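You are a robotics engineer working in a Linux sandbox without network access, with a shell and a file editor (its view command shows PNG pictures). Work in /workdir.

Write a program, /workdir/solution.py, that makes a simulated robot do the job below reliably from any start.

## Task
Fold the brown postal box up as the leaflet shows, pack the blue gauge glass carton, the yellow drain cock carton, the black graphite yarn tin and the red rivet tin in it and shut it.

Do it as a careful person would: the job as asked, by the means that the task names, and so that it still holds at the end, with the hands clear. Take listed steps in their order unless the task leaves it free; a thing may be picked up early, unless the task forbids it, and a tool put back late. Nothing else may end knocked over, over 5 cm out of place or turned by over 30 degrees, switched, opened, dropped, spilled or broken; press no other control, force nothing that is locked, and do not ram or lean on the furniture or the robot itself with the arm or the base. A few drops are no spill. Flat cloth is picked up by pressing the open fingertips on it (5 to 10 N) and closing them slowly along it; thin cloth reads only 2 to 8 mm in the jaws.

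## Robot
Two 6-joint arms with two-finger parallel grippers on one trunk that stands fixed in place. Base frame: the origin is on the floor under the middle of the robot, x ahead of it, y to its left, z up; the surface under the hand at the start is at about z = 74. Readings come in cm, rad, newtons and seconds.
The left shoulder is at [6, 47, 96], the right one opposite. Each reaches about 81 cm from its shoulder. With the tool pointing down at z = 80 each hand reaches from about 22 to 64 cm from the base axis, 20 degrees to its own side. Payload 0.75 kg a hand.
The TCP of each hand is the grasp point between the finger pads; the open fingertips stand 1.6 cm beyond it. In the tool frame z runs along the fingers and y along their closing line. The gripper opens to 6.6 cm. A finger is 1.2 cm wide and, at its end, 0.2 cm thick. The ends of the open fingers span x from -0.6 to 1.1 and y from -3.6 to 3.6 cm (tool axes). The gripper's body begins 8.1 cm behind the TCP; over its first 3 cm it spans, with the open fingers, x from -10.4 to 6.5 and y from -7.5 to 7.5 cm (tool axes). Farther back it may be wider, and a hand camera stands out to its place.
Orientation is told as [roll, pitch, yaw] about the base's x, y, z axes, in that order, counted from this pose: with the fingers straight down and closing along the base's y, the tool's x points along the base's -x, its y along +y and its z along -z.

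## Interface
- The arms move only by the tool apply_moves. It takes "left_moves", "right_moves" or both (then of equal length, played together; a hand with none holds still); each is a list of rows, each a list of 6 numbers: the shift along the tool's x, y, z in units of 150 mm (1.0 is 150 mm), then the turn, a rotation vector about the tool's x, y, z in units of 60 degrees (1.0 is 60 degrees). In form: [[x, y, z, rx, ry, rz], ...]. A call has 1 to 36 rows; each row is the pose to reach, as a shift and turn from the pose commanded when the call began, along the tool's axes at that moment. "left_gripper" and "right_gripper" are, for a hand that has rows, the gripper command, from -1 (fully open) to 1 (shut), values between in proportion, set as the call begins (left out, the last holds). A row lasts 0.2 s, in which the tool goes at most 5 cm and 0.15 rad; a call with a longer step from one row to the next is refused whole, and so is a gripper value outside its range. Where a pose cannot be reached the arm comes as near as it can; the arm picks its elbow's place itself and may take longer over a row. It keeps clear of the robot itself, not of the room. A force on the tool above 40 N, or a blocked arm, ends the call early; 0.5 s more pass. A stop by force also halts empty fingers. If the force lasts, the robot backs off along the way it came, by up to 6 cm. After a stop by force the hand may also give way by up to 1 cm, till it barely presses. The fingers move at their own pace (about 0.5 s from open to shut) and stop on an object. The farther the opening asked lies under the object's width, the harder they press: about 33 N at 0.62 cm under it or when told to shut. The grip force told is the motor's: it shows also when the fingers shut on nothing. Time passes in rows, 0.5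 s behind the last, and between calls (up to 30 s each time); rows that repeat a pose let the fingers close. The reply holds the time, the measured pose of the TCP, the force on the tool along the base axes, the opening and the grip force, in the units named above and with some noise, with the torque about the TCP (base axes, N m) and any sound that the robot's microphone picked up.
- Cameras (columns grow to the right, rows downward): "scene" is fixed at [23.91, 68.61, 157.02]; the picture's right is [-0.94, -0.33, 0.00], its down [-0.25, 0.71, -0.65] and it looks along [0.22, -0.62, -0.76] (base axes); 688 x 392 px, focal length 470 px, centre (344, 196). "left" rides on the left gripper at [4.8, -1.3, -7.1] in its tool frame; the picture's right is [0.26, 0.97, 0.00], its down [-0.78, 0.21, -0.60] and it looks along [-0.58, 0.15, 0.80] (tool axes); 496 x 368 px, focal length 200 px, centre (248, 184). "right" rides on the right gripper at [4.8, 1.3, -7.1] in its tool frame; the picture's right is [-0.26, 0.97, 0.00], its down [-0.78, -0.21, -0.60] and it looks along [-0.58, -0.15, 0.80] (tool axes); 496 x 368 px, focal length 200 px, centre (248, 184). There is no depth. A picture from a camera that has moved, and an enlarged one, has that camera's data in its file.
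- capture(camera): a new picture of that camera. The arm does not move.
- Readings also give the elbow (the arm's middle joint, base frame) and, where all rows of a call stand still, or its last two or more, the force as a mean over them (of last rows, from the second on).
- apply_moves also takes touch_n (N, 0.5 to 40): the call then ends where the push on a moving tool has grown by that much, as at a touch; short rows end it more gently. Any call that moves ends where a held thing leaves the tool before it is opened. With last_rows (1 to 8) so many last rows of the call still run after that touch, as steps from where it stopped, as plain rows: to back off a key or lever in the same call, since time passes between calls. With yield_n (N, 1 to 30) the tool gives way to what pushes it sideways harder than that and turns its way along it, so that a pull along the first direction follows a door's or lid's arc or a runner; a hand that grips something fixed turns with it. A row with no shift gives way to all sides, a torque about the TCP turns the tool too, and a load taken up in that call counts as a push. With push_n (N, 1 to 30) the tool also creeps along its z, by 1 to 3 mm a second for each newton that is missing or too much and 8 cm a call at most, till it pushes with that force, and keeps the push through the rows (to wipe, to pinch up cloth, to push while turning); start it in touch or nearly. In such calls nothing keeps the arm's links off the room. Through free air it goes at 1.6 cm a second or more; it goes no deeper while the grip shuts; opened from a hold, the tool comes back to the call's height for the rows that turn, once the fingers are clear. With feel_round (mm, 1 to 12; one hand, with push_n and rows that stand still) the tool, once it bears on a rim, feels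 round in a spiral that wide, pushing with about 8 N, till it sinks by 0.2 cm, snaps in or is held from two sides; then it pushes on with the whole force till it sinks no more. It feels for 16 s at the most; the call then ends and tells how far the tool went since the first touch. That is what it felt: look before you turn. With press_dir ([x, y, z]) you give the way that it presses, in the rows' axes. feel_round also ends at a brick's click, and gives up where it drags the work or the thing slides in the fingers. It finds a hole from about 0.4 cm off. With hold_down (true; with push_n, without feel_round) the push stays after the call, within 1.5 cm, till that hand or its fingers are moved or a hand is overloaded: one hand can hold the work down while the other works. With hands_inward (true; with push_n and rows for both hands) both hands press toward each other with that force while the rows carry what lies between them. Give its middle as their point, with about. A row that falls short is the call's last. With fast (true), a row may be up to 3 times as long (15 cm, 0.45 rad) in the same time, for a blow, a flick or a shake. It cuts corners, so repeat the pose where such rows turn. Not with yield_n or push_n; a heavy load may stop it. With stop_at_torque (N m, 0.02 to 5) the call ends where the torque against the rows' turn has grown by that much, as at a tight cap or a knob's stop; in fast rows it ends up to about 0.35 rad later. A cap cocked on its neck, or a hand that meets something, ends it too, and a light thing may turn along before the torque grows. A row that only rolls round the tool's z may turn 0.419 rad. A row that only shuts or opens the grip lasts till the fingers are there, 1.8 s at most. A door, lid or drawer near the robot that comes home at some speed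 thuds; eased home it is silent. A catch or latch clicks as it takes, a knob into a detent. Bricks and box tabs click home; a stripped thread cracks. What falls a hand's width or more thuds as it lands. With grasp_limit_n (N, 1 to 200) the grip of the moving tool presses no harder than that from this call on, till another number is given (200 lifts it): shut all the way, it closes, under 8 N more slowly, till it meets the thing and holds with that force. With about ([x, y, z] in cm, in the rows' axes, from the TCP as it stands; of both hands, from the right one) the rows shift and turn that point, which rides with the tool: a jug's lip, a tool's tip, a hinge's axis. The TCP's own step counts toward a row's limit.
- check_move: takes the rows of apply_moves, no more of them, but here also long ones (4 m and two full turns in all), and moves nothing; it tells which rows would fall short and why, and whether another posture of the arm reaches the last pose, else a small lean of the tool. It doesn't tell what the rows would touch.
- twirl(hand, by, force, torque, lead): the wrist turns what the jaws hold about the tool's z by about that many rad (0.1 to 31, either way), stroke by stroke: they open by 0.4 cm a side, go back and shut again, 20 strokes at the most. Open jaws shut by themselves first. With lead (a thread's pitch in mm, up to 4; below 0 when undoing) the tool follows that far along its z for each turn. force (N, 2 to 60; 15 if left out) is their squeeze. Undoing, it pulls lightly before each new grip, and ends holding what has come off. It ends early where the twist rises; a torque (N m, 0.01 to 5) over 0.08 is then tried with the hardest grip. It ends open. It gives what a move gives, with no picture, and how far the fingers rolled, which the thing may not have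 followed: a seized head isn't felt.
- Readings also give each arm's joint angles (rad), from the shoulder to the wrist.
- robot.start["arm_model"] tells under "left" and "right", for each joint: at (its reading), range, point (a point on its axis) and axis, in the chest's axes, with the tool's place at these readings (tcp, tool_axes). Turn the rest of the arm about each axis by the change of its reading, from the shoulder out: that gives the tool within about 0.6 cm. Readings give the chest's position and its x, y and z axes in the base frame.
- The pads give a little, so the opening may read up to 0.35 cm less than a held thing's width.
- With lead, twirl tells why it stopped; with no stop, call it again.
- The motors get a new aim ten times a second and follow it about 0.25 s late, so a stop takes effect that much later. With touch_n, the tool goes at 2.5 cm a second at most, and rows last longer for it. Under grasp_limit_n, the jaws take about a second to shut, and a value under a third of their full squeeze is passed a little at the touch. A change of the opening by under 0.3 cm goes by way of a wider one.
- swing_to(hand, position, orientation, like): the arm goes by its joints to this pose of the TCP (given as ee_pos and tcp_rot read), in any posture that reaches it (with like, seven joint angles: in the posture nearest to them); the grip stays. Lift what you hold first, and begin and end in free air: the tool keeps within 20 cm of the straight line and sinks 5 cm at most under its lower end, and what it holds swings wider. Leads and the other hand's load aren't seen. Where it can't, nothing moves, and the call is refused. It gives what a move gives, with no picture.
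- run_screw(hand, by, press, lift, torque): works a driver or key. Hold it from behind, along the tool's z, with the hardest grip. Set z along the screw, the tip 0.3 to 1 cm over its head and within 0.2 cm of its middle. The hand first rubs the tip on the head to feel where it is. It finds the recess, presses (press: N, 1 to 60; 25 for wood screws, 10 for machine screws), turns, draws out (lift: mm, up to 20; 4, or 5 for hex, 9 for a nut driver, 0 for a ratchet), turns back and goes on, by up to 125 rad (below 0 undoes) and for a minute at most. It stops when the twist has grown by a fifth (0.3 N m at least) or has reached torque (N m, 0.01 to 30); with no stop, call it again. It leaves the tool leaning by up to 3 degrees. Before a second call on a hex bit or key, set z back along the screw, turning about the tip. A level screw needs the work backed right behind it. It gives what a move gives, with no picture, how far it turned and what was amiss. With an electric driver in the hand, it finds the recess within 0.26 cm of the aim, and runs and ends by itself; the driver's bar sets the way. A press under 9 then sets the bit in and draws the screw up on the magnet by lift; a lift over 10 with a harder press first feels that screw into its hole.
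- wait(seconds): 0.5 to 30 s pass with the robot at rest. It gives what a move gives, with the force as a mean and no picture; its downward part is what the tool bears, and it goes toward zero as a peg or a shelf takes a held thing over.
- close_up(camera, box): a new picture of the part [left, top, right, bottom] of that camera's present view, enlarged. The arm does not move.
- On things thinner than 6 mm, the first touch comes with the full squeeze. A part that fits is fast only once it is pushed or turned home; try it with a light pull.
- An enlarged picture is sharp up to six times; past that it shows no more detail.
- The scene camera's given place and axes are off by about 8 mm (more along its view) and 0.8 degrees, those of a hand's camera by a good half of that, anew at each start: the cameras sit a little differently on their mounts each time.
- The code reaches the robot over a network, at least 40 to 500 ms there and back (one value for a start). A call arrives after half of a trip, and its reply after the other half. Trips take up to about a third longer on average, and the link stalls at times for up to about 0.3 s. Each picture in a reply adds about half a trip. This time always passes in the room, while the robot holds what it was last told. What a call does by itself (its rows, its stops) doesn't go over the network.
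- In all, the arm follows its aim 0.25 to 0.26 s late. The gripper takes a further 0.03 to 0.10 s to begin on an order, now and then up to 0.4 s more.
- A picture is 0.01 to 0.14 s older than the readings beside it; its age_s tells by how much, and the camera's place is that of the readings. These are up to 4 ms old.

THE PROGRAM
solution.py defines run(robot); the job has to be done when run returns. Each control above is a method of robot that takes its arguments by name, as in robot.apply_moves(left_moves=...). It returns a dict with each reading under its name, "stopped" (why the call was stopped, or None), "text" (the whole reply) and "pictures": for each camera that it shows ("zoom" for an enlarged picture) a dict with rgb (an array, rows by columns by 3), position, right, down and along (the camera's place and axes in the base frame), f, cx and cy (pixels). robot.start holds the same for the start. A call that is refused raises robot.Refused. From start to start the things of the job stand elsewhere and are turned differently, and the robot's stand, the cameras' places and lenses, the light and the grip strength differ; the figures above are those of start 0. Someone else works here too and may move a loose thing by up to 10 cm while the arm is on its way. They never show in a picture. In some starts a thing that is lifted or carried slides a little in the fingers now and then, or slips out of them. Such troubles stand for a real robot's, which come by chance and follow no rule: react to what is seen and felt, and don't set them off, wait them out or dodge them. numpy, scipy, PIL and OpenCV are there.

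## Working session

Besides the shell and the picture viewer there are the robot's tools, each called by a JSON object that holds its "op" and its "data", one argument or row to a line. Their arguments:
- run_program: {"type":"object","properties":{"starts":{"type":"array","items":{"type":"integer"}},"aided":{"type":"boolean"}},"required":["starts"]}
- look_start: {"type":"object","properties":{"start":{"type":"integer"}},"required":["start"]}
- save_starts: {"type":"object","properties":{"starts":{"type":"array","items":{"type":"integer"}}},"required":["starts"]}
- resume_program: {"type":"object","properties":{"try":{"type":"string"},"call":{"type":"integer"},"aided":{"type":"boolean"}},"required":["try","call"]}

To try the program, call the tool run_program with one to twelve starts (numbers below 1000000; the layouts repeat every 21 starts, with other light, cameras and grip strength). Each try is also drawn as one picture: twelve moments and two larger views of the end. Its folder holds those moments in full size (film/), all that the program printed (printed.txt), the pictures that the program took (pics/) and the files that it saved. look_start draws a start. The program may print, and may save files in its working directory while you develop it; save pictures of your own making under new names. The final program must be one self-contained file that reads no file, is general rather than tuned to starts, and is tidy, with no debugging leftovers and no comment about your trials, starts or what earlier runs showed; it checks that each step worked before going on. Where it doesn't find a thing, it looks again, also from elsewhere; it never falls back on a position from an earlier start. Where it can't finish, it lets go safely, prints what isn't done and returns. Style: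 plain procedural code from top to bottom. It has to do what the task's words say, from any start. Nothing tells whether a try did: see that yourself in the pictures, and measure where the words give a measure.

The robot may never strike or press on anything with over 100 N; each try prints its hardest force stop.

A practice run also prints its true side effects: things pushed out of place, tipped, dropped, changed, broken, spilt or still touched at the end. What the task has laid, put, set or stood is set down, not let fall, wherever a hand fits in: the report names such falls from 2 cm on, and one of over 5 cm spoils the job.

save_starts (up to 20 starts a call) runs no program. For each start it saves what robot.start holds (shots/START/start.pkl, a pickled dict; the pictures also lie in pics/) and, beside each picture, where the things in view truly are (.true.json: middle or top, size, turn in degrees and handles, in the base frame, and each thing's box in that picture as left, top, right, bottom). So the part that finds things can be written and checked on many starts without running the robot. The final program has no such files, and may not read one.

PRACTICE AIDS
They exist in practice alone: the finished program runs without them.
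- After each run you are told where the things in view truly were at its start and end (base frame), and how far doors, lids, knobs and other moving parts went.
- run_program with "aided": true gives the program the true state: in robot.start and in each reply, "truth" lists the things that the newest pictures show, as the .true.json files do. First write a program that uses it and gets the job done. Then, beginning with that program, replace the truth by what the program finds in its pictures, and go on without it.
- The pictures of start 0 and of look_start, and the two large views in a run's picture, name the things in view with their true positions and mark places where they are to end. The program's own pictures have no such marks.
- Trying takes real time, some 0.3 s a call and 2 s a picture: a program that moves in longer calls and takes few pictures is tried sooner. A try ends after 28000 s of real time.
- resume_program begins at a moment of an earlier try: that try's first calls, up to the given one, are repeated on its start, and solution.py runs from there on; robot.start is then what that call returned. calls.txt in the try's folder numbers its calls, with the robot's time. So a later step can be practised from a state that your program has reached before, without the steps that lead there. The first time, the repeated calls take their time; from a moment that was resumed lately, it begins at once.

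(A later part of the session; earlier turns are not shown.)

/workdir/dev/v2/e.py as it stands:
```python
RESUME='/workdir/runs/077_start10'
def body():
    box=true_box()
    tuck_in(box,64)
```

```bash
cd /workdir/dev/v3; cat d_steps.py
```

```text
# ---------------------------------------------------------------- finding the box

def begin(robot):
    start = robot.start
    state.update(robot=robot, chest=np.array(start['chest position'], float),
                 arms={hand: {key: np.array(value, float) for key, value in start['arm_model'][hand].items()}
                       for hand in HANDS},
                 errors={camera: np.zeros(len(spread)) for camera, spread in ERROR_SPREAD.items()})
    note(start)
    for hand in HANDS:
        take_up(hand)


def view_from(hand, target, azimuth, lean, camera, distance):
    """Look at the target with the fingers leaning toward azimuth, or as near to that as the arm reaches."""
    toward = unit((target - SHOULDER[hand]) * [1, 1, 0])
    for share in np.arange(0, 1.01, 0.1):
        R = axes((1 - share) * leaning(level(azimuth), lean) + share * leaning(toward, 50), level(camera))
        pose = target - R @ (distance * unit([-0.35, 0, 1]) + [4.8, 0, -7.1]), R
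        if posture_for(hand, [shifted(pose, 2 * toward)])[1] and pose[0][2] > BENCH + 12:
            swing(hand, pose)
            note(state['robot'].wait(seconds=0.5))
            return [look(hand)]
    return []


def calibrate():
    """Find the flat blank and look at it from many sides, to learn how far arms and cameras are off."""
    for _ in range(3):
        park('left')
        park('right')
        state['scene'] = first = look('scene')
        box = refine(search_place(BOX, [first], 18, 60), [first])[0]
        views = [first]
        for way in ((-90, 48, 180, 32), (0, 35, 180, 32), (0, 35, 90, 32), (-90, 15, 90, 32),
                    (90, 30, 180, 30), (180, 15, 180, 34), (-90, 30, -110, 32), (0, 0, 180, 38)):
            views += view_from('left', box_point(box, 4, 0), *way)
        park('left')
        for way in ((90, 50, -90, 36), (90, 45, 180, 34), (60, 20, 180, 36), (90, 25, -20, 36),
                    (120, 25, -90, 36), (20, 40, -130, 34)):
            views += view_from('right', box_point(box, 2, -6), *way)
        park('right')
        views.append(look('scene'))
        if agreement(box, views[-1:]) > 0.8 * agreement(box, [first]):
            box, counts = fit_errors(box, views)
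            log('calibrated', angles(box), counts, state['errors'])  #DEV
            good = [view['camera'] for view, count in zip(views, counts) if count > 20]
            if min(good.count(hand) for hand in HANDS) >= 4:
                return BOX.update(box)
    raise Failed('the blank was not found')


def box_surroundings():
    return edges_of(BOX, Z)[0] + 5 * np.array([X, -X, Y, -Y])[:, None]


def locate(*flaps):
    """Look where the box is and how these flaps stand; if it is not where it should be, search wider."""
    _, U, V = box_axes(BOX)
    camera = V if BOX['yaw'] > 45 else -V
    views = view_from('left', box_point(BOX, 3, 0) + 4 * camera, 0, 0, np.degrees(np.arctan2(camera[1], camera[0])), 42)
    views.append(look_closely(box_surroundings().reshape(-1, 3)))
    for distance, degrees in ((3.75, 10), (15, 50)):
        box = search_flaps(search_place(BOX, views, distance, degrees), views, flaps)
        box = refine(box, views, flaps)[0]
        share = agreement(box, views) / sum(len(silhouette(box, view)[0]) for view in views)
        dev_located(box, views, flaps, share)  #DEV
        if share > 0.3:
            return BOX.update(box)
        park('left')
        views.append(look('scene'))
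        if opening('right') > 1.5 or state['right'][0][2] > BENCH + 15:
            views += view_from('right', box_point(BOX, 0, 0), 90, 40, -90, 45)
            park('right')
    raise Failed('the box was not found')


def work(what, step, done, *flaps):
    """Do a step, and do it again till it runs through and the pictures show it done."""
    for _ in range(4):
        log('---', what)  #DEV
        dev_checkpoint(what)  #DEV
        try:
            step()
            locate(*flaps)
            if done():
                return
        except (Failed, state['robot'].Refused) as trouble:
            print(f'Trying again to {what}: {trouble}')
            log('FAILED', trouble)  #DEV
            clear_hands()
            BOX['tilt'] = 0.0
            locate(*flaps)
    raise Failed(f'could not {what}')


def stands_at(place):
    return np.hypot(BOX['x'] - place['x'], BOX['y'] - place['y']) < 2.0 and abs(BOX['yaw'] - place['yaw']) < 7


# ---------------------------------------------------------------- sides and ears

FLAT_PLACE = {'x': 37.0, 'y': 31.0, 'yaw': 0.0}


def slide_blank():
    """Press both fingertips on the floor of the box and slide it to where both hands can work on it."""
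    def pressing(box):
        return tip_pose(box_point(box, 2, 0, CARD), axes(-Z, -box_axes(box)[2]))

    start, goal = pressing(BOX), pressing({**BOX, **FLAT_PLACE})
    swing('left', shifted(start, 9 * Z), [goal])
    go('left', shifted(start, 0.2 * Z), step=1.5, width=6.6, hold=1)
    push('left', -Z, 5, 5)
    status('pressing', ['left'])  #DEV
    push('left', -Z, 5, 2, along([state['left'], shifted(goal, 0.2 * Z + 0.7 * unit(goal[0] - start[0]))], 0.7, 0.04)[1:])
    status('slid', ['left'])  #DEV
    BOX.update(FLAT_PLACE)
    let_go('left', 9)


def hold_down(u, v, force):
    """The right hand presses the card onto the bench at (u, v), and goes on pressing."""
    tip = box_point(BOX, u, v, CARD)
    way = unit((tip - SHOULDER['right']) * [1, 1, 0])
    pose = tip_pose(tip, axes(leaning(way, lean_for('right', tip, way, least=25)), -way))
    swing('right', shifted(pose, 10 * Z))
    go('right', shifted(pose, 2 * Z), step=2, width=0, hold=1)
    go('right', shifted(state['right'], (pose[0] - measured('right')[0]) - 0.6 * way), step=1.0, hold=1)
    push('right', -Z, force, 7, hold_down=True)
    status(f"hold {fingertip('right') - tip}", ['right'])  #DEV


def prise_up(u):
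    """With the right side held down, a fingertip pushes against the blank's left edge, lifts it by friction
    and bends the left side, so that its edge stays off the bench."""
    _, U, V = box_axes(BOX)
    start = tip_pose(box_point(BOX, u, 15.8, 0.3), axes(leaning(-V, 61), -U), 3.3)
    swing('left', shifted(start, 8 * Z))
    go('left', shifted(start, 0.5 * Z), step=1.5, hold=1, width=6.6)
    move('left', shifted(start, -0.9 * Z), step=0.1, touch_n=3)
    gap = (fingertip('left', 3.3) - box_point(BOX, u, 14.3)) @ V
    move('left', shifted(state['left'], 0.1 * Z - gap * V), step=0.3)
    push('left', -V, 7, 3)
    edge = fingertip('left', 3.3)
    status(f"poke v={(edge - box_point(BOX, 0, 0)) @ V:.2f} z={edge[2] - BENCH:.2f}", ['left'])  #DEV
    hinge, shift, aim = edge - 25.1 * V, measured('left')[0] - state['left'][0], state['aim']['left']
    touching = state['left'] = shifted(state['left'], shift)
    aim['command'] = shifted(aim['command'], shift)

    def lifted(angle, inward):
        return swung(shifted(touching, -inward * V), hinge, U, angle)

    move('left', [lifted(angle, angle / 30) for angle in np.r_[1:6, 7:32:2]], hold=1)
    status('lifted', ['left'])  #DEV
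    path = [lifted(angle, inward) for angle, inward in ((26, 0.2), (21, -0.6), (16, -1.4), (11, -2.4))]
    move('left', path + [shifted(path[-1], 5 * V + 3 * Z)], step=2)
    status('released', ['left'])  #DEV


def pinch_pose(box, name, angle, lift, camera, depth=2.8):
    """The hand's pose with a flap between the jaws at this angle, the fingertips depth cm from its crease
    and the crease lift cm above its place."""
    point, out, normal, axis = crease(box, name)
    way = cos(angle) * out + sin(angle) * normal
    return tip_pose(point + lift * Z + depth * way, axes(-way, axis * np.sign(axis @ camera)))


def holds_card(hand):
    return 0.1 < opening(hand) < 1.3


def take(hand, grasp, what, then=(), width=3.2):
    """Come along the fingers to the grasp and pinch the card there."""
    back = -grasp[1][:, 2]
    swing(hand, shifted(grasp, 9 * back), [grasp, *then])
    go(hand, [shifted(grasp, 4 * back), grasp], step=1.3, width=width, hold=1)
    go(hand, grasp, width=0, hold=3)
    status('taken', [hand])  #DEV
    if not holds_card(hand):
        raise Failed(f'the {what} is not in the jaws')


def raised(tilt, angle, lift):
    """The left hand's pose at the left side when the floor is tilted about its right crease."""
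    _, U, V = box_axes(BOX)
    return pinch_pose(moved(BOX, 20.3 * (cos(tilt) - 1) * V), 'left side', angle, 20.3 * sin(tilt) + lift, -U)


def scoop_left_side():
    """Slip the lower finger under the left side and pinch it. Returns whether it is in the jaws."""
    _, U, V = box_axes(BOX)
    R = axes(leaning(-V, 61), -U)
    path = [tip_pose(box_point(BOX, 0, v, w), R, 3.3) for v, w in ((16.3, 0.85), (13.6, 0.85), (12.6, 1.6), (11.9, 2.4))]
    swing('left', shifted(path[0], 7 * Z))
    go('left', path[0], step=1.5, hold=1, width=6.6)
    go('left', path[1:], step=0.6, hold=1)
    go('left', raised(11, 29, 0.3), step=0.5, hold=3, width=0)
    status('pinched', ['left'])  #DEV
    return holds_card('left')


def lift_left_side():
    """Get hold of the left side and raise the blank by it, which also creases the held right side."""
    if not stands_at(FLAT_PLACE):
        slide_blank()
        locate()
    hold_down(-5, -13, 20)
    for _ in range(3):
        prise_up(-5)
        if scoop_left_side():
            break
    else:
        raise Failed('the left side is not in the jaws')
    push('right', -Z, 12, 3, hold_down=True)
    BOX.update({'left side': 20.0, 'right side': 26.0})
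    go('left', [raised(tilt, tilt + 10, -0.2) for tilt in (25, 35, 45, 55, 65, 72)], step=2, hold=1)
    status('raised', HANDS)  #DEV
    go('left', [raised(tilt, 80, 0) for tilt in (55, 40, 25)], step=2.5)
    let_go('right', 16)
    park('right')
    go('left', raised(0, 80, 0.8), step=1)


def fold_side(name):
    """Pinch a side, fold it over as far as the gripper's body allows, and let it spring back."""
    if min(BOX['left side'], BOX['right side']) < 14:
        lift_left_side()
        name, start = 'left side', 80
    else:
        start = max(40, BOX[name])
        path = [pinch_pose(BOX, name, angle, 0.3, -X) for angle in (start, 90, 147)]
        take('left', path[0], name, path, 4.0)
    BOX[name] = 75.0
    go('left', [pinch_pose(BOX, name, angle, 0.2, -X) for angle in steps(start, 147, 7)], hold=3)
    status(name, ['left'])  #DEV
    go('left', [pinch_pose(BOX, name, angle, 0.2, -X) for angle in steps(147, 98, 7)], hold=1)
    release('left', 4.5, 8)


def ear_pose(name, angle, side=None):
    """The hand's pose with an ear between the jaws, the fingers coming down along its crease."""
    point, flat, normal, axis = crease({**BOX, PANELS[name][0]: side} if side else BOX, name)
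    up, way = axis * np.sign(axis[2]), cos(angle) * flat + sin(angle) * normal
    return tip_pose(point + 3.6 * way + 0.9 * up, axes(-up, way))


def fold_ear(name, strokes):
    """Roll an ear about its crease. That leans outward meanwhile, so the bench keeps the box from turning along."""
    path = [ear_pose(name, angle, 72) for angle in steps(BOX[name], 160, 6.5)]
    take('left', ear_pose(name, BOX[name]), name, path)
    BOX[name] = 80.0 + 4 * strokes
    go('left', path, hold=5)
    for _ in range(strokes - 1):
        go('left', [ear_pose(name, angle, 72) for angle in np.r_[steps(160, 95, 6.5), steps(95, 160, 6.5)]], hold=5)
    status(name, ['left'])  #DEV
    go('left', [ear_pose(name, 135, 74), ear_pose(name, 112, 82)], hold=1)
    release('left', 4.5)


# ---------------------------------------------------------------- the front wall

TURNED_PLACE = {'x': 40.0, 'y': 27.0, 'yaw': 90.0}


def left_hold(box, angle, lift=0.0):
    """The left hand's pose with the left side between the jaws, its body slanting toward the box's back."""
    U = box_axes(box)[1]
    point, out, normal, _ = crease(box, 'left side')
    up = cos(angle) * out + sin(angle) * normal
    return tip_pose(point + 3 * U + 1.8 * up + lift * Z, axes(-cos(22) * up - sin(22) * U, -U))


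def carry_box(place):
    """The left hand takes the box by its left side and slides it to this place."""
    angle, count = BOX['left side'], int(abs(place['yaw'] - BOX['yaw']) / 15) + 2
    way = np.linspace([BOX[key] for key in place], list(place.values()), count)
    path = [left_hold(with_values(BOX, place, values), angle + 4, 0.3) for values in way]
    take('left', left_hold(BOX, angle), 'left side', path)
    BOX.update(place)
    go('left', path + [left_hold(BOX, angle + 4)], step=1.3, angle=0.07, hold=1)
    status('carried', ['left'])  #DEV


def turn_box():
    carry_box(TURNED_PLACE)
    release('left', 2.5)


def tip_forward():
    """Tip the box forward by an ear: the bench bends the front wall up."""
    name, V = 'left front ear', box_axes(BOX)[2]
    grasp = shifted(ear_pose(name, 88, 86), -0.1 * Z)
    path = [swung(grasp, crease(BOX, 'front wall')[0] + 0.2 * Z, V, -angle) for angle in np.linspace(0, 46, 7)]
    take('left', shifted(ear_pose(name, BOX[name]), -0.4 * Z), name, path)
    BOX['front wall'] = 19.0
    go('left', path, step=2.5, angle=0.09, hold=2)
    status('tipped', ['left'])  #DEV
    go('left', path[-2::-1], step=2.5, hold=1)
    release('left', 2.5)


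def pusher(tip, lean, width=0.0, slant=0):
    """The right hand's pose with the back of its far fingertip at tip, leaning as little as it can."""
    _, U, V = box_axes(BOX)
    lean = lean_for('right', tip - width / 2 * U + 21.6 * sin(slant) * V, U, least=lean, reach=57.2)
    R = axes(leaning(U, lean) * cos(slant) - sin(slant) * V, V)
    return tip_pose(tip, R, np.sign(R[:, 1] @ U) * (width / 2 + 0.2))


def at(u, w):
    """The place where the right hand works on the front wall."""
    return box_point(BOX, u, 5.5, w)


def raise_front_wall():
    """A finger of the right hand lifts the front wall, and the left hand draws the box up against it."""
    carry_box({'x': 41.0, 'y': 24.0, 'yaw': 90.0})
    swing('right', pusher(at(-18.9, 10), 12), [pusher(at(-8, 4), 14)])
    go('right', pusher(at(-18.9, 4), 12), step=1.5, width=0, hold=1)
    trim('right')
    go('right', [pusher(at(u, w), 12) for u, w in ((-18.9, 1.7), (-17.7, 1.7))], step=0.6, hold=1)
    go('right', [pusher(at(u, w), 12) for u, w in ((-17.0, 2.6), (-16.0, 4.1), (-14.7, 5.8))], step=0.6, hold=1)
    status('up', HANDS)  #DEV
    go('right', pusher(at(-14.0, 6.6), 12, 5.8), width=5.8, step=1.5, hold=2)
    BOX['y'] -= 9
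    go('left', left_hold(BOX, 78), step=0.8, other=pusher(at(-9.0, 7.5), 10, 5.8), hold=1)
    status('dragged', HANDS)  #DEV
    BOX['x'] -= 3.5
    go('left', left_hold(BOX, 92), angle=0.06, other=pusher(at(-8.6, 7.8), 10, 5.8), hold=1)
    push('left', -Z, 16, 5, hold_down=True)
    status('held', HANDS)  #DEV
    box = {**moved(BOX, (1, 1), 3), 'left side': 91.0, 'front wall': 78.0, 'wall top': 8.0, 'inner wall': 7.0}
    views = [look('left'), look_closely(box_surroundings().reshape(-1, 3))]
    box = refine(search_place(box, views, 2.25, 5), views)[0]
    dev_located(box, views, (), 0)  #DEV
    BOX.update(with_values(BOX, ('x', 'y', 'yaw'), (box['x'], box['y'], box['yaw'])))


def roll_inner_wall():
    """The far finger rolls the inner wall over the ears, and both fingers come down astride the front wall."""
    def on_inner_wall(angles, far):
        return on_panel(with_values(BOX, ('front wall', 'wall top', 'inner wall'), angles), 'inner wall', -13.14 - far, 5.5, -CARD / 2)

    trim('right')
    go('right', [pusher(on_inner_wall(angles, 3.6), 10, 5.8) for angles in ((88, 15, 10), (90, 30, 20))], step=0.6, hold=1)
    status('bent', HANDS)  #DEV
    go('right', [pusher(on_inner_wall(angles, 3.5), 14, 5.8) for angles in ((90, 44, 34), (90, 54, 42))], step=0.6, hold=1)
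    status('over', HANDS)  #DEV
    for u, w, lean, width, slant in ((-3.6, 4.0, 12, 4.9, 0), (-4.1, 3.3, 6, 4.3, 4), (-3.9, 2.4, 0, 4.6, 12),
                                     (-4.6, 1.2, 0, 4.0, 12)):
        shove('right', pusher(at(u, w), lean, width, slant), width=width, step=0.6, hold=1)
        status(f'down {w}', HANDS)  #DEV


def squeeze_front_wall():
    """The jaws squeeze both walls together while the left hand tips the box, so that they press low on
    the inner wall. Then they drag it down till its tabs click into the floor."""
    _, U, V = box_axes(BOX)

    def astride(tilt, u, w, **options):
        tip = on_panel({**BOX, 'tilt': tilt * 0.7}, 'base', u, 5.5, w)
        held = swung(left_hold(BOX, 91, 0.4), box_point(BOX, -7.8, 0), V, -tilt)
        shove('right', pusher(tip, 0, 0, 12), width=0, step=0.6, hold=4, other=swung(held, held[0], V, tilt / 2), **options)
        status(f'astride {u} {tilt}', HANDS)  #DEV

    state['heard'] = ''
    shove('right', pusher(at(-7.0, 0.9), 0, 0, 12), width=0, hold=4)
    status('squeezed', HANDS)  #DEV
    astride(12, -7.0, 0.3, grasp_limit_n=13)
    astride(25, -7.1, 0.0)
    astride(25, -7.3, 0.3, grasp_limit_n=200)
    astride(12, -7.2, 0.8)
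    for squeeze in (15, 13, 11):
        if 'click' not in state['heard']:
            push('right', unit(-Z - 0.35 * U), 12, 6, width=0, grasp_limit_n=squeeze)
            status('seated', HANDS)  #DEV
    move('right', state['right'], width=2.5, hold=3, grasp_limit_n=200)
    let_go('right', 10)
    move('left', left_hold(BOX, 90), hold=1)


def press_wall_top():
    """Press the inner wall right down into its slots."""
    U = box_axes(BOX)[1]
    tip = at(-7.1, 5.1)
    pose = tip_pose(tip, axes(leaning(U, lean_for('right', tip, U)), -U))
    go('right', shifted(pose, 1.5 * Z), step=1.5, width=0, hold=1)
    trim('right')
    go('right', shifted(pose, 0.2 * Z), hold=1)
    push('right', -Z, 19, 9)
    status('pressed', HANDS)  #DEV
    let_go('right', 12)


def fold_front_wall():
    raise_front_wall()
    roll_inner_wall()
    squeeze_front_wall()
    if 'click' in state['heard']:
        press_wall_top()
        BOX.update({'front wall': 90.0, 'wall top': 85.0, 'inner wall': 95.0, 'left side': 89.0, 'right side': 89.0,
                    'left front ear': 90.0, 'right front ear': 90.0})
    else:
        BOX.update({'front wall': 55.0, 'wall top': 40.0, 'inner wall': 45.0})
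    release('left', 2.2)
    park('right')


# ---------------------------------------------------------------- back wall, wings and tuck flap

PACKING_PLACE = {'x': 38.5, 'y': 15.5, 'yaw': 90.0}


def front_grasp(box):
    """The right hand's pose with the finished front wall between its jaws."""
    _, V, up = panel_frames(box)['base'][0].T
    return tip_pose(on_panel(box, 'base', -7.33, 4, 1.6), axes(-cos(12) * up - sin(12) * V, V))


def hold_front_wall():
    """The right hand holds the box by its front wall, tipped forward a little, as its reach demands."""
    if BOX['tilt'] == 0 or not holds_card('right'):
        tilt = max(12, lean_for('right', box_point(BOX, -7.33, 8.5, 1.6), box_axes(BOX)[1]) + 2)
        take('right', front_grasp({**BOX, 'tilt': tilt}), 'front wall', width=4.5)
        BOX.update(PACKING_PLACE, tilt=11.0)
        go('right', front_grasp({**BOX, 'tilt': 12}), step=1, hold=1)


def raise_back_wall():
    """The right hand tips the box forward, so that the left gets under the lid and pushes the back wall up."""
    hold_front_wall()
    _, U, V = box_axes(BOX)

    def behind(radius, angle, tilt, lean=60):
        tip = on_panel({**BOX, 'tilt': tilt, 'back wall': angle, 'lid': 0}, 'lid', 7.66 + radius, 3, -0.3)
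        return tip_pose(tip, axes(leaning(-U, lean), V))

    go('right', front_grasp({**BOX, 'tilt': 20}), hold=1)
    under = behind(17, -15, 20)
    swing('left', shifted(under, 11 * U + 20 * Z), [under, behind(7, 95, 12, 50)])
    go('left', [shifted(under, 11 * U + 3 * Z), shifted(under, 8 * U), under], step=3, width=0)
    BOX['back wall'] = 39.0
    go('left', [behind(17, angle, 20) for angle in (0, 15, 30, 40)], step=2.5)
    go('left', behind(13, 62, 12), step=2, other=front_grasp({**BOX, 'tilt': 12}))
    status('rising', HANDS)  #DEV
    go('left', [behind(radius, angle, 12, 55) for radius, angle in ((10, 74), (7.5, 86), (6.5, 100))], step=1.2, hold=2)
    status('upright', HANDS)  #DEV
    path = [behind(radius, angle, 12) for radius, angle in ((12, 70), (17, 50), (21, 35), (28, 30))]
    go('left', path + [shifted(path[-1], 10 * Z)], step=2.5)


def wing_pose(name, angle):
    """The hand's pose with a wing's front end between the jaws, the fingers slanting from along its crease."""
    point, flat, normal, _ = crease(BOX, name)
    ahead, way = panel_frames(BOX)['lid'][0][:, 0], cos(angle) * flat + sin(angle) * normal
    slant = np.interp(angle, [20, 100], [0, 25])
    return point + 3.5 * ahead + 2.8 * way, axes(-cos(slant) * ahead - sin(slant) * way, way)


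def fold_wing(name):
    hold_front_wall()
    path = [wing_pose(name, angle) for angle in steps(BOX[name], 165, 7)]
    take('left', wing_pose(name, BOX[name]), name, path, 6.0)
    BOX.update({name: 87.0, 'tuck flap': -16.0})
    go('left', path, hold=3)
    go('left', [wing_pose(name, angle) for angle in np.r_[steps(165, 100, 7), steps(100, 165, 7)]], hold=3)
    status(name, HANDS)  #DEV
    go('left', [wing_pose(name, angle) for angle in steps(165, 92, 7)], hold=1)
    release('left', 3.5, 8)


def fold_tuck_flap():
    """Pinch the tuck flap and fold it over, lowering the lid meanwhile to keep clear of the right hand."""
    hold_front_wall()
    V, start = box_axes(BOX)[2], BOX['tuck flap']

    def pinch(angle, level_till):
        back_wall = np.interp(angle, [level_till, 122], [BOX['back wall'], 24])
        return pinch_pose({**BOX, 'back wall': back_wall, 'lid': -4}, 'tuck flap', angle, 0, V, 1.8)

    path = [pinch(angle, 50) for angle in steps(start, 122, 7)]
    take('left', pinch_pose(BOX, 'tuck flap', start, 0, V, 1.8), 'tuck flap', path, 6.0)
    BOX['tuck flap'] = 64.0
    go('left', path, hold=3)
    status('tuck', HANDS)  #DEV
    go('left', [pinch(angle, 85) for angle in steps(122, 85, 7)], hold=1)
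    release('left', 5)
    move('right', front_grasp({**BOX, 'tilt': 7}), hold=1)
    release('right', 3, 12)
    park('right')
    BOX.update({'tilt': 0.0, 'back wall': 34.0})


def fold_box():
    sides = 'left side', 'right side'
    if not stands_at(FLAT_PLACE):
        work('slide the blank', slide_blank, lambda: stands_at(FLAT_PLACE))
    for name in sides:
        work(f'fold the {name}', lambda: fold_side(name), lambda: BOX[name] > 66, *sides)
    for name, strokes in (('left front ear', 1), ('right front ear', 1), ('left back ear', 3), ('right back ear', 3)):
        work(f'fold the {name}', lambda: fold_ear(name, strokes), lambda: BOX[name] > 60, name, *sides)
    work('turn the box', turn_box, lambda: stands_at(TURNED_PLACE), *sides)
    work('crease the front wall', tip_forward, lambda: BOX['front wall'] > 12, 'front wall', *sides)
    work('fold the front wall', fold_front_wall, lambda: BOX['front wall'] > 80, 'front wall', *sides)
    work('raise the back wall', raise_back_wall, lambda: BOX['back wall'] > 26, 'back wall')
    for name in ('left lid wing', 'right lid wing'):
        work(f'fold the {name}', lambda: fold_wing(name), lambda: BOX[name] > 65, 'back wall', name, 'tuck flap')
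    work('fold the tuck flap', fold_tuck_flap, lambda: BOX['tuck flap'] > 45, 'back wall', 'tuck flap')
```

```bash
cd /workdir/dev/v3; cat e_pack.py y_dev.py; cat ../mk3.sh; cat e.py 2>/dev/null; cat ../e.py 2>/dev/null | head -20
```

```text
# ---------------------------------------------------------------- packing

def in_box(point):
    """A point's u and v in the box."""
    origin, U, V = box_axes(BOX)
    return np.array([(point - origin) @ U, (point - origin) @ V])


def see_item(name, view, near, distance):
    """Find an item about near, and what it stands on: the box's floor, the bench or the board."""
    score, point, yaw = match_item(name, view, near, distance)
    bench = from_above(view, view['bench'], point, ITEMS[name][0] / 2 + 1).mean()
    height = BENCH + CARD if np.all(np.abs(in_box(point)) < (7, 10)) else BENCH if bench > 0.4 else BOARD
    if height != near[2]:
        score, point, yaw = match_item(name, view, np.array([*point[:2], height]), 2)
    dev_item(name, view, score, point, yaw)  #DEV
    return (point, yaw) if score > (0.25 if view['camera'] in HANDS else 0.15) else None


def search_item(name):
    """Look for an item all over the work place: from the scene camera, then from both hands."""
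    middle = np.array([38.0, -2.0, BOARD])
    for camera, y in (('scene', 0), ('right', -12), ('left', 16), ('right', -26), ('left', 32)):
        park('left')
        park('right')
        if camera == 'scene':
            views = [look_closely(middle + 24 * np.array([X, -X, Y, -Y]))]
        else:
            views = view_from(camera, np.array([38.0, y, BOARD]), 0, 0, -90, 36)
        for view in views:
            found = see_item(name, view, np.array([38.0, y - 2, BOARD]), 22)
            if found:
                return found
    raise Failed(f'the {name} was not found')


def item_axes(hand, name, point, yaw):
    """The hand's axes for taking an item across its width, and how far it has to lean to reach it."""
    toward = unit((point - SHOULDER[hand]) * [1, 1, 0])
    way = level(yaw) * np.sign(level(yaw) @ toward) if 'carton' in name else toward
    lean = lean_for(hand, point + 0.3 * Z, way, reach=55.5)
    return axes(leaning(way, lean), -way), lean


def item_pose(point, R, height=0.0):
    """The pose in which the pads' ends are on the sides of an item that stands so high above point."""
    return point + (1.2 + height) * Z - R @ [0.25, 0, 0.8], R


def pick(hand, name, point, yaw):
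    """Hover over an item, follow it by the hand's camera and take it. Returns where it was, or None."""
    width = ITEMS[name][1]
    R = item_axes(hand, name, point, yaw)[0]
    swing(hand, item_pose(point, R, 13), [item_pose(point, R)])
    go(hand, state[hand], width=6.6, hold=3)
    found = see_item(name, look(hand), point, 12)
    for _ in range(3):
        if not found or item_axes(hand, name, *found)[1] > 30:
            return None
        point, yaw = found
        R = item_axes(hand, name, point, yaw)[0]
        go(hand, [item_pose(point, R, 13), item_pose(point, R, 6)], step=2.5, hold=2)
        found = see_item(name, look(hand), point, 12)
        if found and np.linalg.norm(found[0] - point) < 1.5:
            break
    else:
        return None
    point = found[0]
    go(hand, item_pose(point, R, 2.8), step=1.5, hold=1, width=min(6.6, width + 2.2))
    trim(hand)
    go(hand, item_pose(point, R), step=1, hold=1)
    go(hand, state[hand], width=0, hold=6, grasp_limit_n=16)
    status(f'picked {name}', [hand])  #DEV
    if not width - 0.6 < opening(hand) < width + 0.4:
        raise Failed(f'the {name} is not in the jaws')
    return point


def put(hand, name, start, goal, way):
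    """Carry the held item from start to goal, its length along way, and set it down."""
    R0 = state[hand][1]
    heading = -unit(R0[:, 0] * [1, 1, 0])
    R = turn(Z, np.degrees(np.arctan2(np.cross(heading, way)[2], heading @ way))) @ R0
    height = BENCH + 6.6 if hand == 'left' else BOARD + 3.2
    go(hand, [item_pose(start, R0, height - start[2]), item_pose(goal, R, height - goal[2])], step=2.2, hold=1)
    if opening(hand) < ITEMS[name][1] - 0.8:
        raise Failed(f'the {name} has slipped')
    trim(hand)
    go(hand, item_pose(goal, R, 1.2), step=1.5)
    move(hand, item_pose(goal, R, -0.1), step=0.5, hold=2)
    status(f'put {name}', [hand])  #DEV
    move(hand, state[hand], width=ITEMS[name][1] + 1.3, hold=4, grasp_limit_n=200)
    go(hand, shifted(state[hand], 13 * Z), step=2.5, hold=2)


def pack_item(name, found, spot):
    """The left hand lays an item in the box. One beyond its reach the right hand first moves to spot."""
    for _ in range(8):
        try:
            point, yaw = found or search_item(name)
            if point[2] < BOARD and np.all(np.abs(in_box(point) - ITEMS[name][2:]) < 1.2):
                return
            hand = 'left' if item_axes('left', name, point, yaw)[1] < 25 else 'right'
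            park(OTHER[hand])
            if hand == 'left':
                locate('back wall')
                goal, way = box_point(BOX, *ITEMS[name][2:], CARD), -box_axes(BOX)[1]
            else:
                goal, way = spot, unit((SHOULDER['left'] - spot) * [1, 1, 0])
            start, found = pick(hand, name, point, yaw), None
            if start is not None:
                put(hand, name, start, goal, way)
                found = see_item(name, look(hand), goal, 6)
        except (Failed, state['robot'].Refused) as trouble:
            print(f'Trying again to pack the {name}: {trouble}')
            log('FAILED', trouble)  #DEV
            found = None
            clear_hands()
    raise Failed(f'could not pack the {name}')


def pack():
    places = {name: search_item(name) for name in ITEMS}
    names = sorted(ITEMS, key=lambda name: np.linalg.norm(places[name][0] - SHOULDER['left']))
    for name in names:
        log('---', name)  #DEV
        dev_checkpoint(name)  #DEV
        pack_item(name, places[name], places[names[0]][0])


# ---------------------------------------------------------------- shutting the lid

def cradle(back_wall, lid, far=4.6):
    """The left hand's pose with one fingertip so far up the lid and the other behind the back wall."""
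    _, U, V = box_axes(BOX)
    bent = {**BOX, 'back wall': back_wall, 'lid': lid}
    upper = on_panel(bent, 'lid', 12.47 + far, 0, -CARD / 2)
    across = upper - on_panel(bent, 'back wall', 11.07, 0, -CARD / 2)
    R = axes(leaning(-U, min(58, np.degrees(np.arctan2(across[2], -across @ U)))), V)
    return tip_pose(upper, R, np.sign(R[2, 1]) * 2.4)


def lower_lid():
    """A fingertip of the right hand stops the box from sliding, while the left pushes the back wall up
    and brings the lid down till its wings are inside the sides."""
    _, U, V = box_axes(BOX)
    stop = tip_pose(box_point(BOX, -8.0, 2, 2.5), axes(leaning(U, 48), V))
    swing('right', shifted(stop, -4 * U + 8 * Z))
    go('right', [shifted(stop, -2 * U), stop], step=1.5, width=0, hold=1)
    start, lid = BOX['back wall'], BOX['lid']
    under = cradle(start - 12, lid, 13)
    swing('left', shifted(under, 9 * U + 20 * Z), [under, cradle(90, 40), cradle(90, 90)])
    go('left', [shifted(under, 9 * U + 3 * Z), shifted(under, 4 * U), under], step=3, width=4.6)
    BOX.update({'back wall': 55.0, 'lid': 35.0})
    go('left', [cradle(max(start, angle), lid, far) for angle, far in ((40, 12), (58, 10), (72, 7.7), (84, 5.7))], step=1.5)
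    go('left', [cradle(92, max(lid, angle)) for angle in (15, 30, 40, 50, 60, 68)], step=0.6, angle=0.07, hold=1)
    status('lowered', HANDS)  #DEV


def tuck_in():
    """The right fingertip bends the tuck flap in behind the front wall, and the left presses the lid home."""
    U = box_axes(BOX)[1]

    def on_tuck(lid, angle, far):
        tip = on_panel({**BOX, 'back wall': 90, 'lid': lid, 'tuck flap': angle}, 'tuck flap', 26.72 + far, 2, -0.25)
        return tip_pose(tip, state['right'][1])

    first = on_tuck(69, BOX['tuck flap'], 2.8)
    go('right', [shifted(state['right'], -2.5 * U), shifted(first, -2.5 * U + 0.5 * Z)], step=1.5, hold=1)
    go('right', [on_tuck(69, angle, 2.8) for angle in steps(BOX['tuck flap'] - 10, 108, 10)], step=0.5, hold=1)
    status('pushed', HANDS)  #DEV
    go('right', on_tuck(79, 108, 1.9), step=0.5, other=cradle(91, 81), hold=1)
    status('entered', HANDS)  #DEV
    go('right', shifted(state['right'], -3 * U + 2 * Z), other=cradle(91, 86), step=1.5, hold=1)
    go('left', cradle(91, 92), step=0.5, hold=3)
    status('home', HANDS)  #DEV
    go('left', shifted(state['left'], 3 * U + 12 * Z), step=1.5)
    go('right', shifted(state['right'], -4 * U + 8 * Z))
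    park('right')
    BOX.update({'back wall': 90.0, 'lid': 90.0, 'tuck flap': 90.0})


def shut_lid():
    lower_lid()
    tuck_in()


def shut():
    locate('back wall')
    work('shut the lid', shut_lid, lambda: BOX['lid'] > 86, 'lid', 'back wall', 'tuck flap')


def run(robot):
    begin(robot)
    stages = [('fold the box', fold_box), ('pack the four things', pack), ('shut the box', shut)]
    try:
        calibrate()
        while stages:
            stages[0][1]()
            stages.pop(0)
    except (Failed, robot.Refused) as trouble:
        print(f"Stopped: {trouble}. Not done: {', '.join(what for what, _ in stages)}.")
    clear_hands()


import pickle, os, time
np.set_printoptions(precision=2,suppress=True,linewidth=200)
LOG=open('log.txt','w'); STATES={}; TR={}; DEV={'calls':0,'pics':0}
def log(*a):
    print(*a,file=LOG); LOG.flush()
def short(k): return ''.join(w[0] for w in k.split()) if k!='lid' else k
def dev_note(r):
    DEV['calls']+=1
    seen=[]
    for o in r.get('truth',[]) or []:
        k=o['name'].replace('brown postal box ','').replace('lid flap','tuck flap'); TR[k]=o; seen.append(k)
    DEV['seen']=seen
def dev_row(hand,pose,angles,reached):
    if not reached: DEV['unreached']=pose[0]
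def dev_moved(hand,goal,options):
    r=state['reading']
    if 'unreached' in DEV: log('  !! IK',hand,DEV.pop('unreached'),joints(hand))
    if r['stopped'] and 'touch_n' not in options: log('  !! STOP',hand,f"#{DEV['calls']-1}",r['stopped'][:100])
    p,R=measured(hand); e=np.linalg.norm(p-goal[0]); a=np.degrees(np.linalg.norm(rotation_vector(R.T@goal[1])))
    if not r['stopped'] and 'push_n' not in options and (e>1.5 or a>5): log(f'  !! short {hand} {p-goal[0]} {a:.0f}deg goal {goal[0]} #{DEV["calls"]-1}')
    odd=[l[:150] for l in r['text'].split('\n') if not l.startswith(('stop','left_','right_','clock','chest','left joints','right joints'))]
    if odd and odd!=DEV.get('odd'): log('  text',odd); DEV['odd']=odd
    if 0 and any(w in r['text'].lower() for w in('sound','click','thud')): log('  sound t=',r['clock'],[l for l in r['text'].split('\n') if any(w in l.lower() for w in('sound','click','thud'))])
    keep()
def keep():
    STATES[state['reading']['clock']]=pickle.dumps((lean_state(),TR,DEV,BOX))
def save_states(): pickle.dump(STATES,open('states.pkl','wb'))
def dev_resume(robot,folder):
    st=pickle.load(open(folder+'/states.pkl','rb')); k=min(st,key=lambda c:abs(c-robot.start['clock']))
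    a,b,c,d=pickle.loads(st[k]); BOX.update(d); state.update(a); TR.update(b); DEV.update(c); STATES.update({c:v for c,v in st.items() if c<=k}); log('resumed',k,robot.start['clock'])
    for h in HANDS:
        if h not in state['aim']: state['aim'][h]={'command':as_read(h,state[h],joints(h)),'drift':np.zeros(7)}
def angles(box=None):
    if box: return f"{box['x']:.1f} {box['y']:.1f} {box['yaw']:.1f} "+' '.join(f"{short(k)}={box[k]:.0f}" for k in PANELS if abs(box.get(k,0))>1.4)
    return ' '.join(f"{short(k)}={TR[k]['now']:.0f}" for k in PANELS if k in DEV['seen'] and 'now' in TR[k] and abs(TR[k]['now'])>1.4)
def status(tag='',hands=()):
    r=state['reading']; b=TR.get('brown postal box',{})
    s=f"[{tag}] #{DEV['calls']-1} t={r['clock']}"
    if b: s+=f" box={b.get('centre')} {b.get('yaw',-90)+90:.0f}{' tilt=%d'%b['tilt'] if b['tilt'] else ''} {angles()}"
    for h in hands:
        p,R=measured(h); pc,Rc=state[h]
        s+=f" | {h[0]} off={(p-pc).round(1)}{'' if not state['trim'][h].any() else ' trim=%s'%state['trim'][h].round(1)} F={np.array(r.get(h+'_mean force',r[h+'_contact_force'])).round(0)} w={r[h+'_gripper_width']}"
    log(s)
def dev_look(camera,reply,name=None):
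    dev_note(reply); DEV['pics']+=1
    pic=reply['pictures'].get(camera) or reply['pictures']['zoom']
    pickle.dump({'pic':pic,'cam':camera,'state':lean_state(),'box':dict(BOX),'reading':{k:v for k,v in state['reading'].items() if k not in('pictures','truth')},'truth':TR,'seen':DEV['seen']},open(f"{name or 'v%02d'%DEV['pics']}.pkl",'wb'))
    if name: cv2.imwrite(name+'.png',pic['rgb'][...,::-1])
def snap(cam,box=None,name=None):
    rb=state['robot']
    dev_look(cam,rb.close_up(camera=cam,box=[int(b) for b in box]) if box is not None else rb.capture(camera=cam),name)
def scene_zoom(P,half,name=None):
    d=placed(state['scene'],state['errors']['scene'])
    u,v=project(d,P); k=half*d['f']/((np.asarray(P)-d['eye'])@d['axes'][:,2])
    return snap('scene',[max(0,u-k*1.75),max(0,v-k),min(688,u+k*1.75),min(392,v+k)],name)
def true_box():
    b=TR['brown postal box']; box={'x':b['centre'][0],'y':b['centre'][1],'yaw':b['yaw']+90,'tilt':0}
    for k in PANELS:
        if k!='base': box[k]=TR[k]['now'] if k in TR else 0.0
    if b['tilt']:
        box['tilt']=b['tilt']; U=box_axes(box)[1]; box=moved(box,7.8*(1-cos(b['tilt']))*U)
    if 'front wall' in DEV['seen'] and not b['tilt']:
        a=TR['front wall']['axis']; y=np.degrees(np.arctan2(-a[0],a[1]))
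        if abs(y-box['yaw'])<1.2: box['yaw']=(y+box['yaw'])/2
    return box
def shot(name,half=16,u=3,v=0):
    scene_zoom(box_point(true_box(),u,v,4),half,name)
def true_look(lid=False):
    if lid:
        R,t=panel_frames(true_box())['lid']; scene_zoom(R@[22,0,0]+t,9)
    return true_box()

def lean_state():
    d={k:v for k,v in state.items() if k not in('robot','reading')}
    if 'scene' in d: d['scene']={k:(v if k not in('rgb','red','card','bench') else np.broadcast_to(np.uint8(0),(392,688))[:,:] if 0 else None) for k,v in d['scene'].items()}
    return d
def dev_checkpoint(what):
    keep(); save_states(); log(f"    checkpoint t={state['reading']['clock']} real={time.time()-T0:.0f}")
def dev_located(box,views,flaps,share):
    s=f"   seen#{DEV['pics']} {box['x']:.1f} {box['y']:.1f} {box['yaw']:.1f} share={share:.2f} "
    if TR:
        t=true_box(); s+=f"err={box['x']-t['x']:.1f},{box['y']-t['y']:.1f},{box['yaw']-t['yaw']:.1f} "+' '.join(f"{short(k)}={box[k]:.0f}/{t[k]:.0f}" for k in flaps)+(f" tilt={t['tilt']}" if t['tilt'] else '')
    else: s+=' '.join(f"{short(k)}={box[k]:.0f}" for k in flaps)
    log(s)
    pickle.dump((dict(BOX),box,flaps,len(views)),open(f"loc{DEV['pics']:03d}.pkl",'wb'))
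def dev_item(name,view,score,point,yaw):
    s=f"   item#{DEV['pics']} {name.split()[0]} {view['camera']} {score:.2f} {point.round(1)} {yaw:.0f}"
    if name in TR: s+=f" err={(point-TR[name]['centre']+Z).round(1)} {(yaw-TR[name]['yaw']+90)%180-90:.0f}"+(f" tilt={TR[name]['tilt']}" if TR[name]['tilt'] else '')
    log(s)
T0=time.time()
whole_run=run
def run(robot):
    try:
        if robot.start['clock']>0:
            state['robot']=robot; state['reading']=robot.start; dev_resume(robot,RESUME); dev_note(robot.start); DEV['calls']-=1
            body(robot)
        elif 'fresh' in globals(): begin(robot); fresh(robot)
        else: whole_run(robot)
    finally: save_states(); log('end',state['reading']['clock'],f'real={time.time()-T0:.0f}')
#!/bin/sh
cd /workdir/dev/v3; cat a_model.py b_arms.py c_vision.py d_steps.py e_pack.py y_dev.py ${1:-e.py} > /workdir/solution.py; python3 -m py_compile /workdir/solution.py
```

```bash
cd /workdir; : > dev/v3/e.py; sh dev/mk3.sh; cat dev/last.sh
```

```text
#!/bin/sh
cd /workdir; for d in $(ls -d runs/* | tail -${1:-1}); do echo "== $d"; cat $d/log.txt; done
```

{"op": "run_program", "data": {
  "starts": [10,3],
  "aided": true
}}

```text
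start 10: the program ran to its end; ended at 175 s after 112 calls; force stops 0; side effects: none; picture: runs/080_start10/film.png
truly, at the start (base frame, cm): brown postal box middle [42.6, 28.2, 74.1], turned -63.0 degrees; blue gauge glass carton middle [43.2, -1.3, 76.0], turned -82.0 degrees; brown postal box inside top [42.8, 28.2, 74.3], turned -63.0 degrees; yellow drain cock carton middle [31.6, -2.5, 76.0], turned -82.0 degrees; black graphite yarn tin middle [44.5, -10.4, 75.9], turned -82.0 degrees; red rivet tin middle [32.9, -11.6, 75.9], turned -82.0 degrees; order board middle [37.6, -5.9, 74.5], turned -82.0 degrees; brown postal box front wall middle [33.6, 23.6, 74.1], turned to -0.0 degrees (shut 90.0, open 0.0); brown postal box wall top middle [31.2, 22.3, 74.1], turned to -0.0 degrees (shut 90.0, open 0.0); brown postal box inner wall middle [28.8, 21.1, 74.1], turned to -0.0 degrees (shut 90.0, open 0.0); brown postal box right front ear middle [39.2, 12.3, 74.1], turned to -0.0 degrees (shut 90.0, open 0.0); brown postal box right side middle [48.3, 17.0, 74.1], turned to 0.0 degrees (shut 90.0, open 0.0); brown postal box left front ear middle [27.8, 34.7, 74.1], turned to -0.0 degrees (shut 90.0, open 0.0); brown postal box left side middle [36.9, 39.4, 74.1], turned to 0.0 degrees (shut 90.0, open 0.0); brown postal box back wall middle [51.6, 32.7, 74.1], turned to -0.0 degrees (shut 90.0, open 0.0); brown postal box right back ear middle [57.2, 21.5, 74.1], turned to 0.0 degrees (shut 90.0, open 0.0)
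truly, at the end (base frame, cm): brown postal box middle [37.5, 30.7, 74.1], turned -67.0 degrees; blue gauge glass carton middle [43.2, -1.3, 76.0], turned -82.0 degrees; brown postal box inside top [37.6, 30.8, 74.3], turned -67.0 degrees; yellow drain cock carton middle [31.6, -2.5, 76.0], turned -82.0 degrees; black graphite yarn tin middle [44.5, -10.4, 75.9], turned -82.0 degrees; red rivet tin middle [32.9, -11.6, 75.9], turned -82.0 degrees; brown postal box inner wall middle [23.2, 24.6, 74.2], turned to -0.0 degrees (shut 90.0, open 0.0); brown postal box wall top middle [25.7, 25.7, 74.2], turned to 0.0 degrees (shut 90.0, open 0.0); brown postal box front wall middle [28.2, 26.7, 74.2], turned to 0.1 degrees (shut 90.0, open 0.0); order board middle [37.6, -5.9, 74.5], turned -82.0 degrees; brown postal box left front ear middle [23.1, 38.2, 74.2], turned to 0.0 degrees (shut 90.0, open 0.0); brown postal box left side middle [32.6, 42.3, 74.2], turned to 0.2 degrees (shut 90.0, open 0.0); brown postal box right front ear middle [33.0, 15.1, 74.2], turned to 0.0 degrees (shut 90.0, open 0.0); red club t-shirt middle [54.9, -53.9, 74.2], its own corners (two of the hem, then the upper outer ends) [[31.4, -75.1, 74.2], [26.9, -38.9, 74.3], [64.2, -25.1, 74.3], [70.8, -79.6, 74.3]], the middle of its top edge [77.1, -51.1, 74.2], 100% lying open; brown postal box right side middle [42.4, 19.1, 74.2], turned to 0.2 degrees (shut 90.0, open 0.0); brown postal box back wall middle [46.7, 34.6, 74.1], turned to 0.0 degrees (shut 90.0, open 0.0)
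truly, parts that move: brown postal box front wall turns from 90 (shut) to 0 (open) degrees: -0 at the start, -0 to 0.1 on the way, 0.1 at the end; brown postal box wall top turns from 90 (shut) to 0 (open) degrees: -0 at the start, -0 to -0 on the way, 0 at the end; brown postal box inner wall turns from 90 (shut) to 0 (open) degrees: -0 at the start, -0 to -0 on the way, -0 at the end; brown postal box right front ear turns from 90 (shut) to 0 (open) degrees: -0 at the start, -0 to -0 on the way, 0 at the end; brown postal box right side turns from 90 (shut) to 0 (open) degrees: 0 at the start, 0 to 0.2 on the way, 0.2 at the end; brown postal box left front ear turns from 90 (shut) to 0 (open) degrees: -0 at the start, -0 to -0 on the way, 0 at the end; brown postal box left side turns from 90 (shut) to 0 (open) degrees: 0 at the start, 0 to 0.2 on the way, 0.2 at the end; brown postal box back wall turns from 90 (shut) to 0 (open) degrees: -0 at the start, -0 to -0 on the way, 0 at the end
Stopped: could not slide the blank. Not done: fold the box, pack the four things, shut the box.

start 3: the program ran to its end; ended at 160 s after 89 calls; force stops 0; side effects: none; picture: runs/080_start3/film.png
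truly, at the start (base frame, cm): brown postal box middle [35.9, 21.8, 74.1], turned -99.0 degrees; blue gauge glass carton middle [41.6, -2.4, 76.0], turned -89.0 degrees; brown postal box inside top [36.1, 21.7, 74.3], turned -99.0 degrees; yellow drain cock carton middle [29.9, -2.2, 76.0], turned -89.0 degrees; black graphite yarn tin middle [41.7, -11.6, 75.9], turned -89.0 degrees; red rivet tin middle [30.0, -11.4, 75.9], turned -89.0 degrees; order board middle [35.5, -6.3, 74.5], turned -89.0 degrees; brown postal box back wall middle [45.9, 20.2, 74.1], turned to -0.0 degrees (shut 90.0, open 0.0); brown postal box left side middle [37.8, 34.2, 74.1], turned to 0.0 degrees (shut 90.0, open 0.0); brown postal box left back ear middle [47.7, 32.6, 74.1], turned to 0.0 degrees (shut 90.0, open 0.0); brown postal box front wall middle [25.9, 23.3, 74.1], turned to -0.0 degrees (shut 90.0, open 0.0); brown postal box right side middle [34.0, 9.3, 74.1], turned to 0.0 degrees (shut 90.0, open 0.0); brown postal box right back ear middle [43.9, 7.8, 74.1], turned to 0.0 degrees (shut 90.0, open 0.0); brown postal box wall top middle [23.2, 23.7, 74.1], turned to -0.0 degrees (shut 90.0, open 0.0); brown postal box lid middle [55.3, 18.8, 74.1], turned to -0.0 degrees (shut 90.0, open 0.0); brown postal box left front ear middle [27.7, 35.7, 74.1], turned to -0.0 degrees (shut 90.0, open 0.0)
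truly, at the end (base frame, cm): brown postal box middle [37.6, 30.4, 74.2], turned -102.0 degrees; blue gauge glass carton middle [41.6, -2.4, 76.0], turned -89.0 degrees; brown postal box inside top [37.8, 30.3, 74.3], turned -102.0 degrees; yellow drain cock carton middle [29.9, -2.2, 76.0], turned -89.0 degrees; black graphite yarn tin middle [41.7, -11.6, 75.9], turned -89.0 degrees; red rivet tin middle [30.0, -11.4, 75.9], turned -89.0 degrees; order board middle [35.5, -6.3, 74.5], turned -89.0 degrees; brown postal box inner wall middle [22.5, 33.6, 74.2], turned to 0.0 degrees (shut 90.0, open 0.0); brown postal box wall top middle [25.1, 33.0, 74.2], turned to 0.0 degrees (shut 90.0, open 0.0); brown postal box front wall middle [27.8, 32.5, 74.2], turned to 0.0 degrees (shut 90.0, open 0.0); brown postal box right front ear middle [25.0, 20.2, 74.2], turned to 0.0 degrees (shut 90.0, open 0.0); brown postal box left front ear middle [30.2, 44.8, 74.2], turned to 0.0 degrees (shut 90.0, open 0.0); brown postal box right side middle [35.0, 18.1, 74.2], turned to 0.1 degrees (shut 90.0, open 0.0); brown postal box left side middle [40.3, 42.7, 74.2], turned to 0.2 degrees (shut 90.0, open 0.0); red club t-shirt middle [49.9, -58.9, 74.2], its own corners (two of the hem, then the upper outer ends) [[26.4, -80.1, 74.2], [21.9, -43.9, 74.3], [59.2, -30.1, 74.3], [65.8, -84.6, 74.3]], the middle of its top edge [72.1, -56.1, 74.2], 100% lying open; brown postal box back wall middle [47.5, 28.3, 74.2], turned to -0.0 degrees (shut 90.0, open 0.0)
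truly, parts that move: brown postal box back wall turns from 90 (shut) to 0 (open) degrees: -0 at the start, -0 to -0 on the way, -0 at the end; brown postal box left side turns from 90 (shut) to 0 (open) degrees: 0 at the start, 0 to 0.2 on the way, 0.2 at the end; brown postal box left back ear turns from 90 (shut) to 0 (open) degrees: 0 at the start, 0 to 0.2 on the way, 0.2 at the end; brown postal box front wall turns from 90 (shut) to 0 (open) degrees: -0 at the start, -0 to -0 on the way, 0 at the end; brown postal box right side turns from 90 (shut) to 0 (open) degrees: 0 at the start, 0 to 0.1 on the way, 0.1 at the end; brown postal box right back ear turns from 90 (shut) to 0 (open) degrees: 0 at the start, 0 to 0.2 on the way, 0.2 at the end; brown postal box wall top turns from 90 (shut) to 0 (open) degrees: -0 at the start, -0 to -0 on the way, 0 at the end; brown postal box lid turns from 90 (shut) to 0 (open) degrees: -0 at the start, -0 to -0 on the way, -0 at the end
Stopped: could not slide the blank. Not done: fold the box, pack the four things, shut the box.
```

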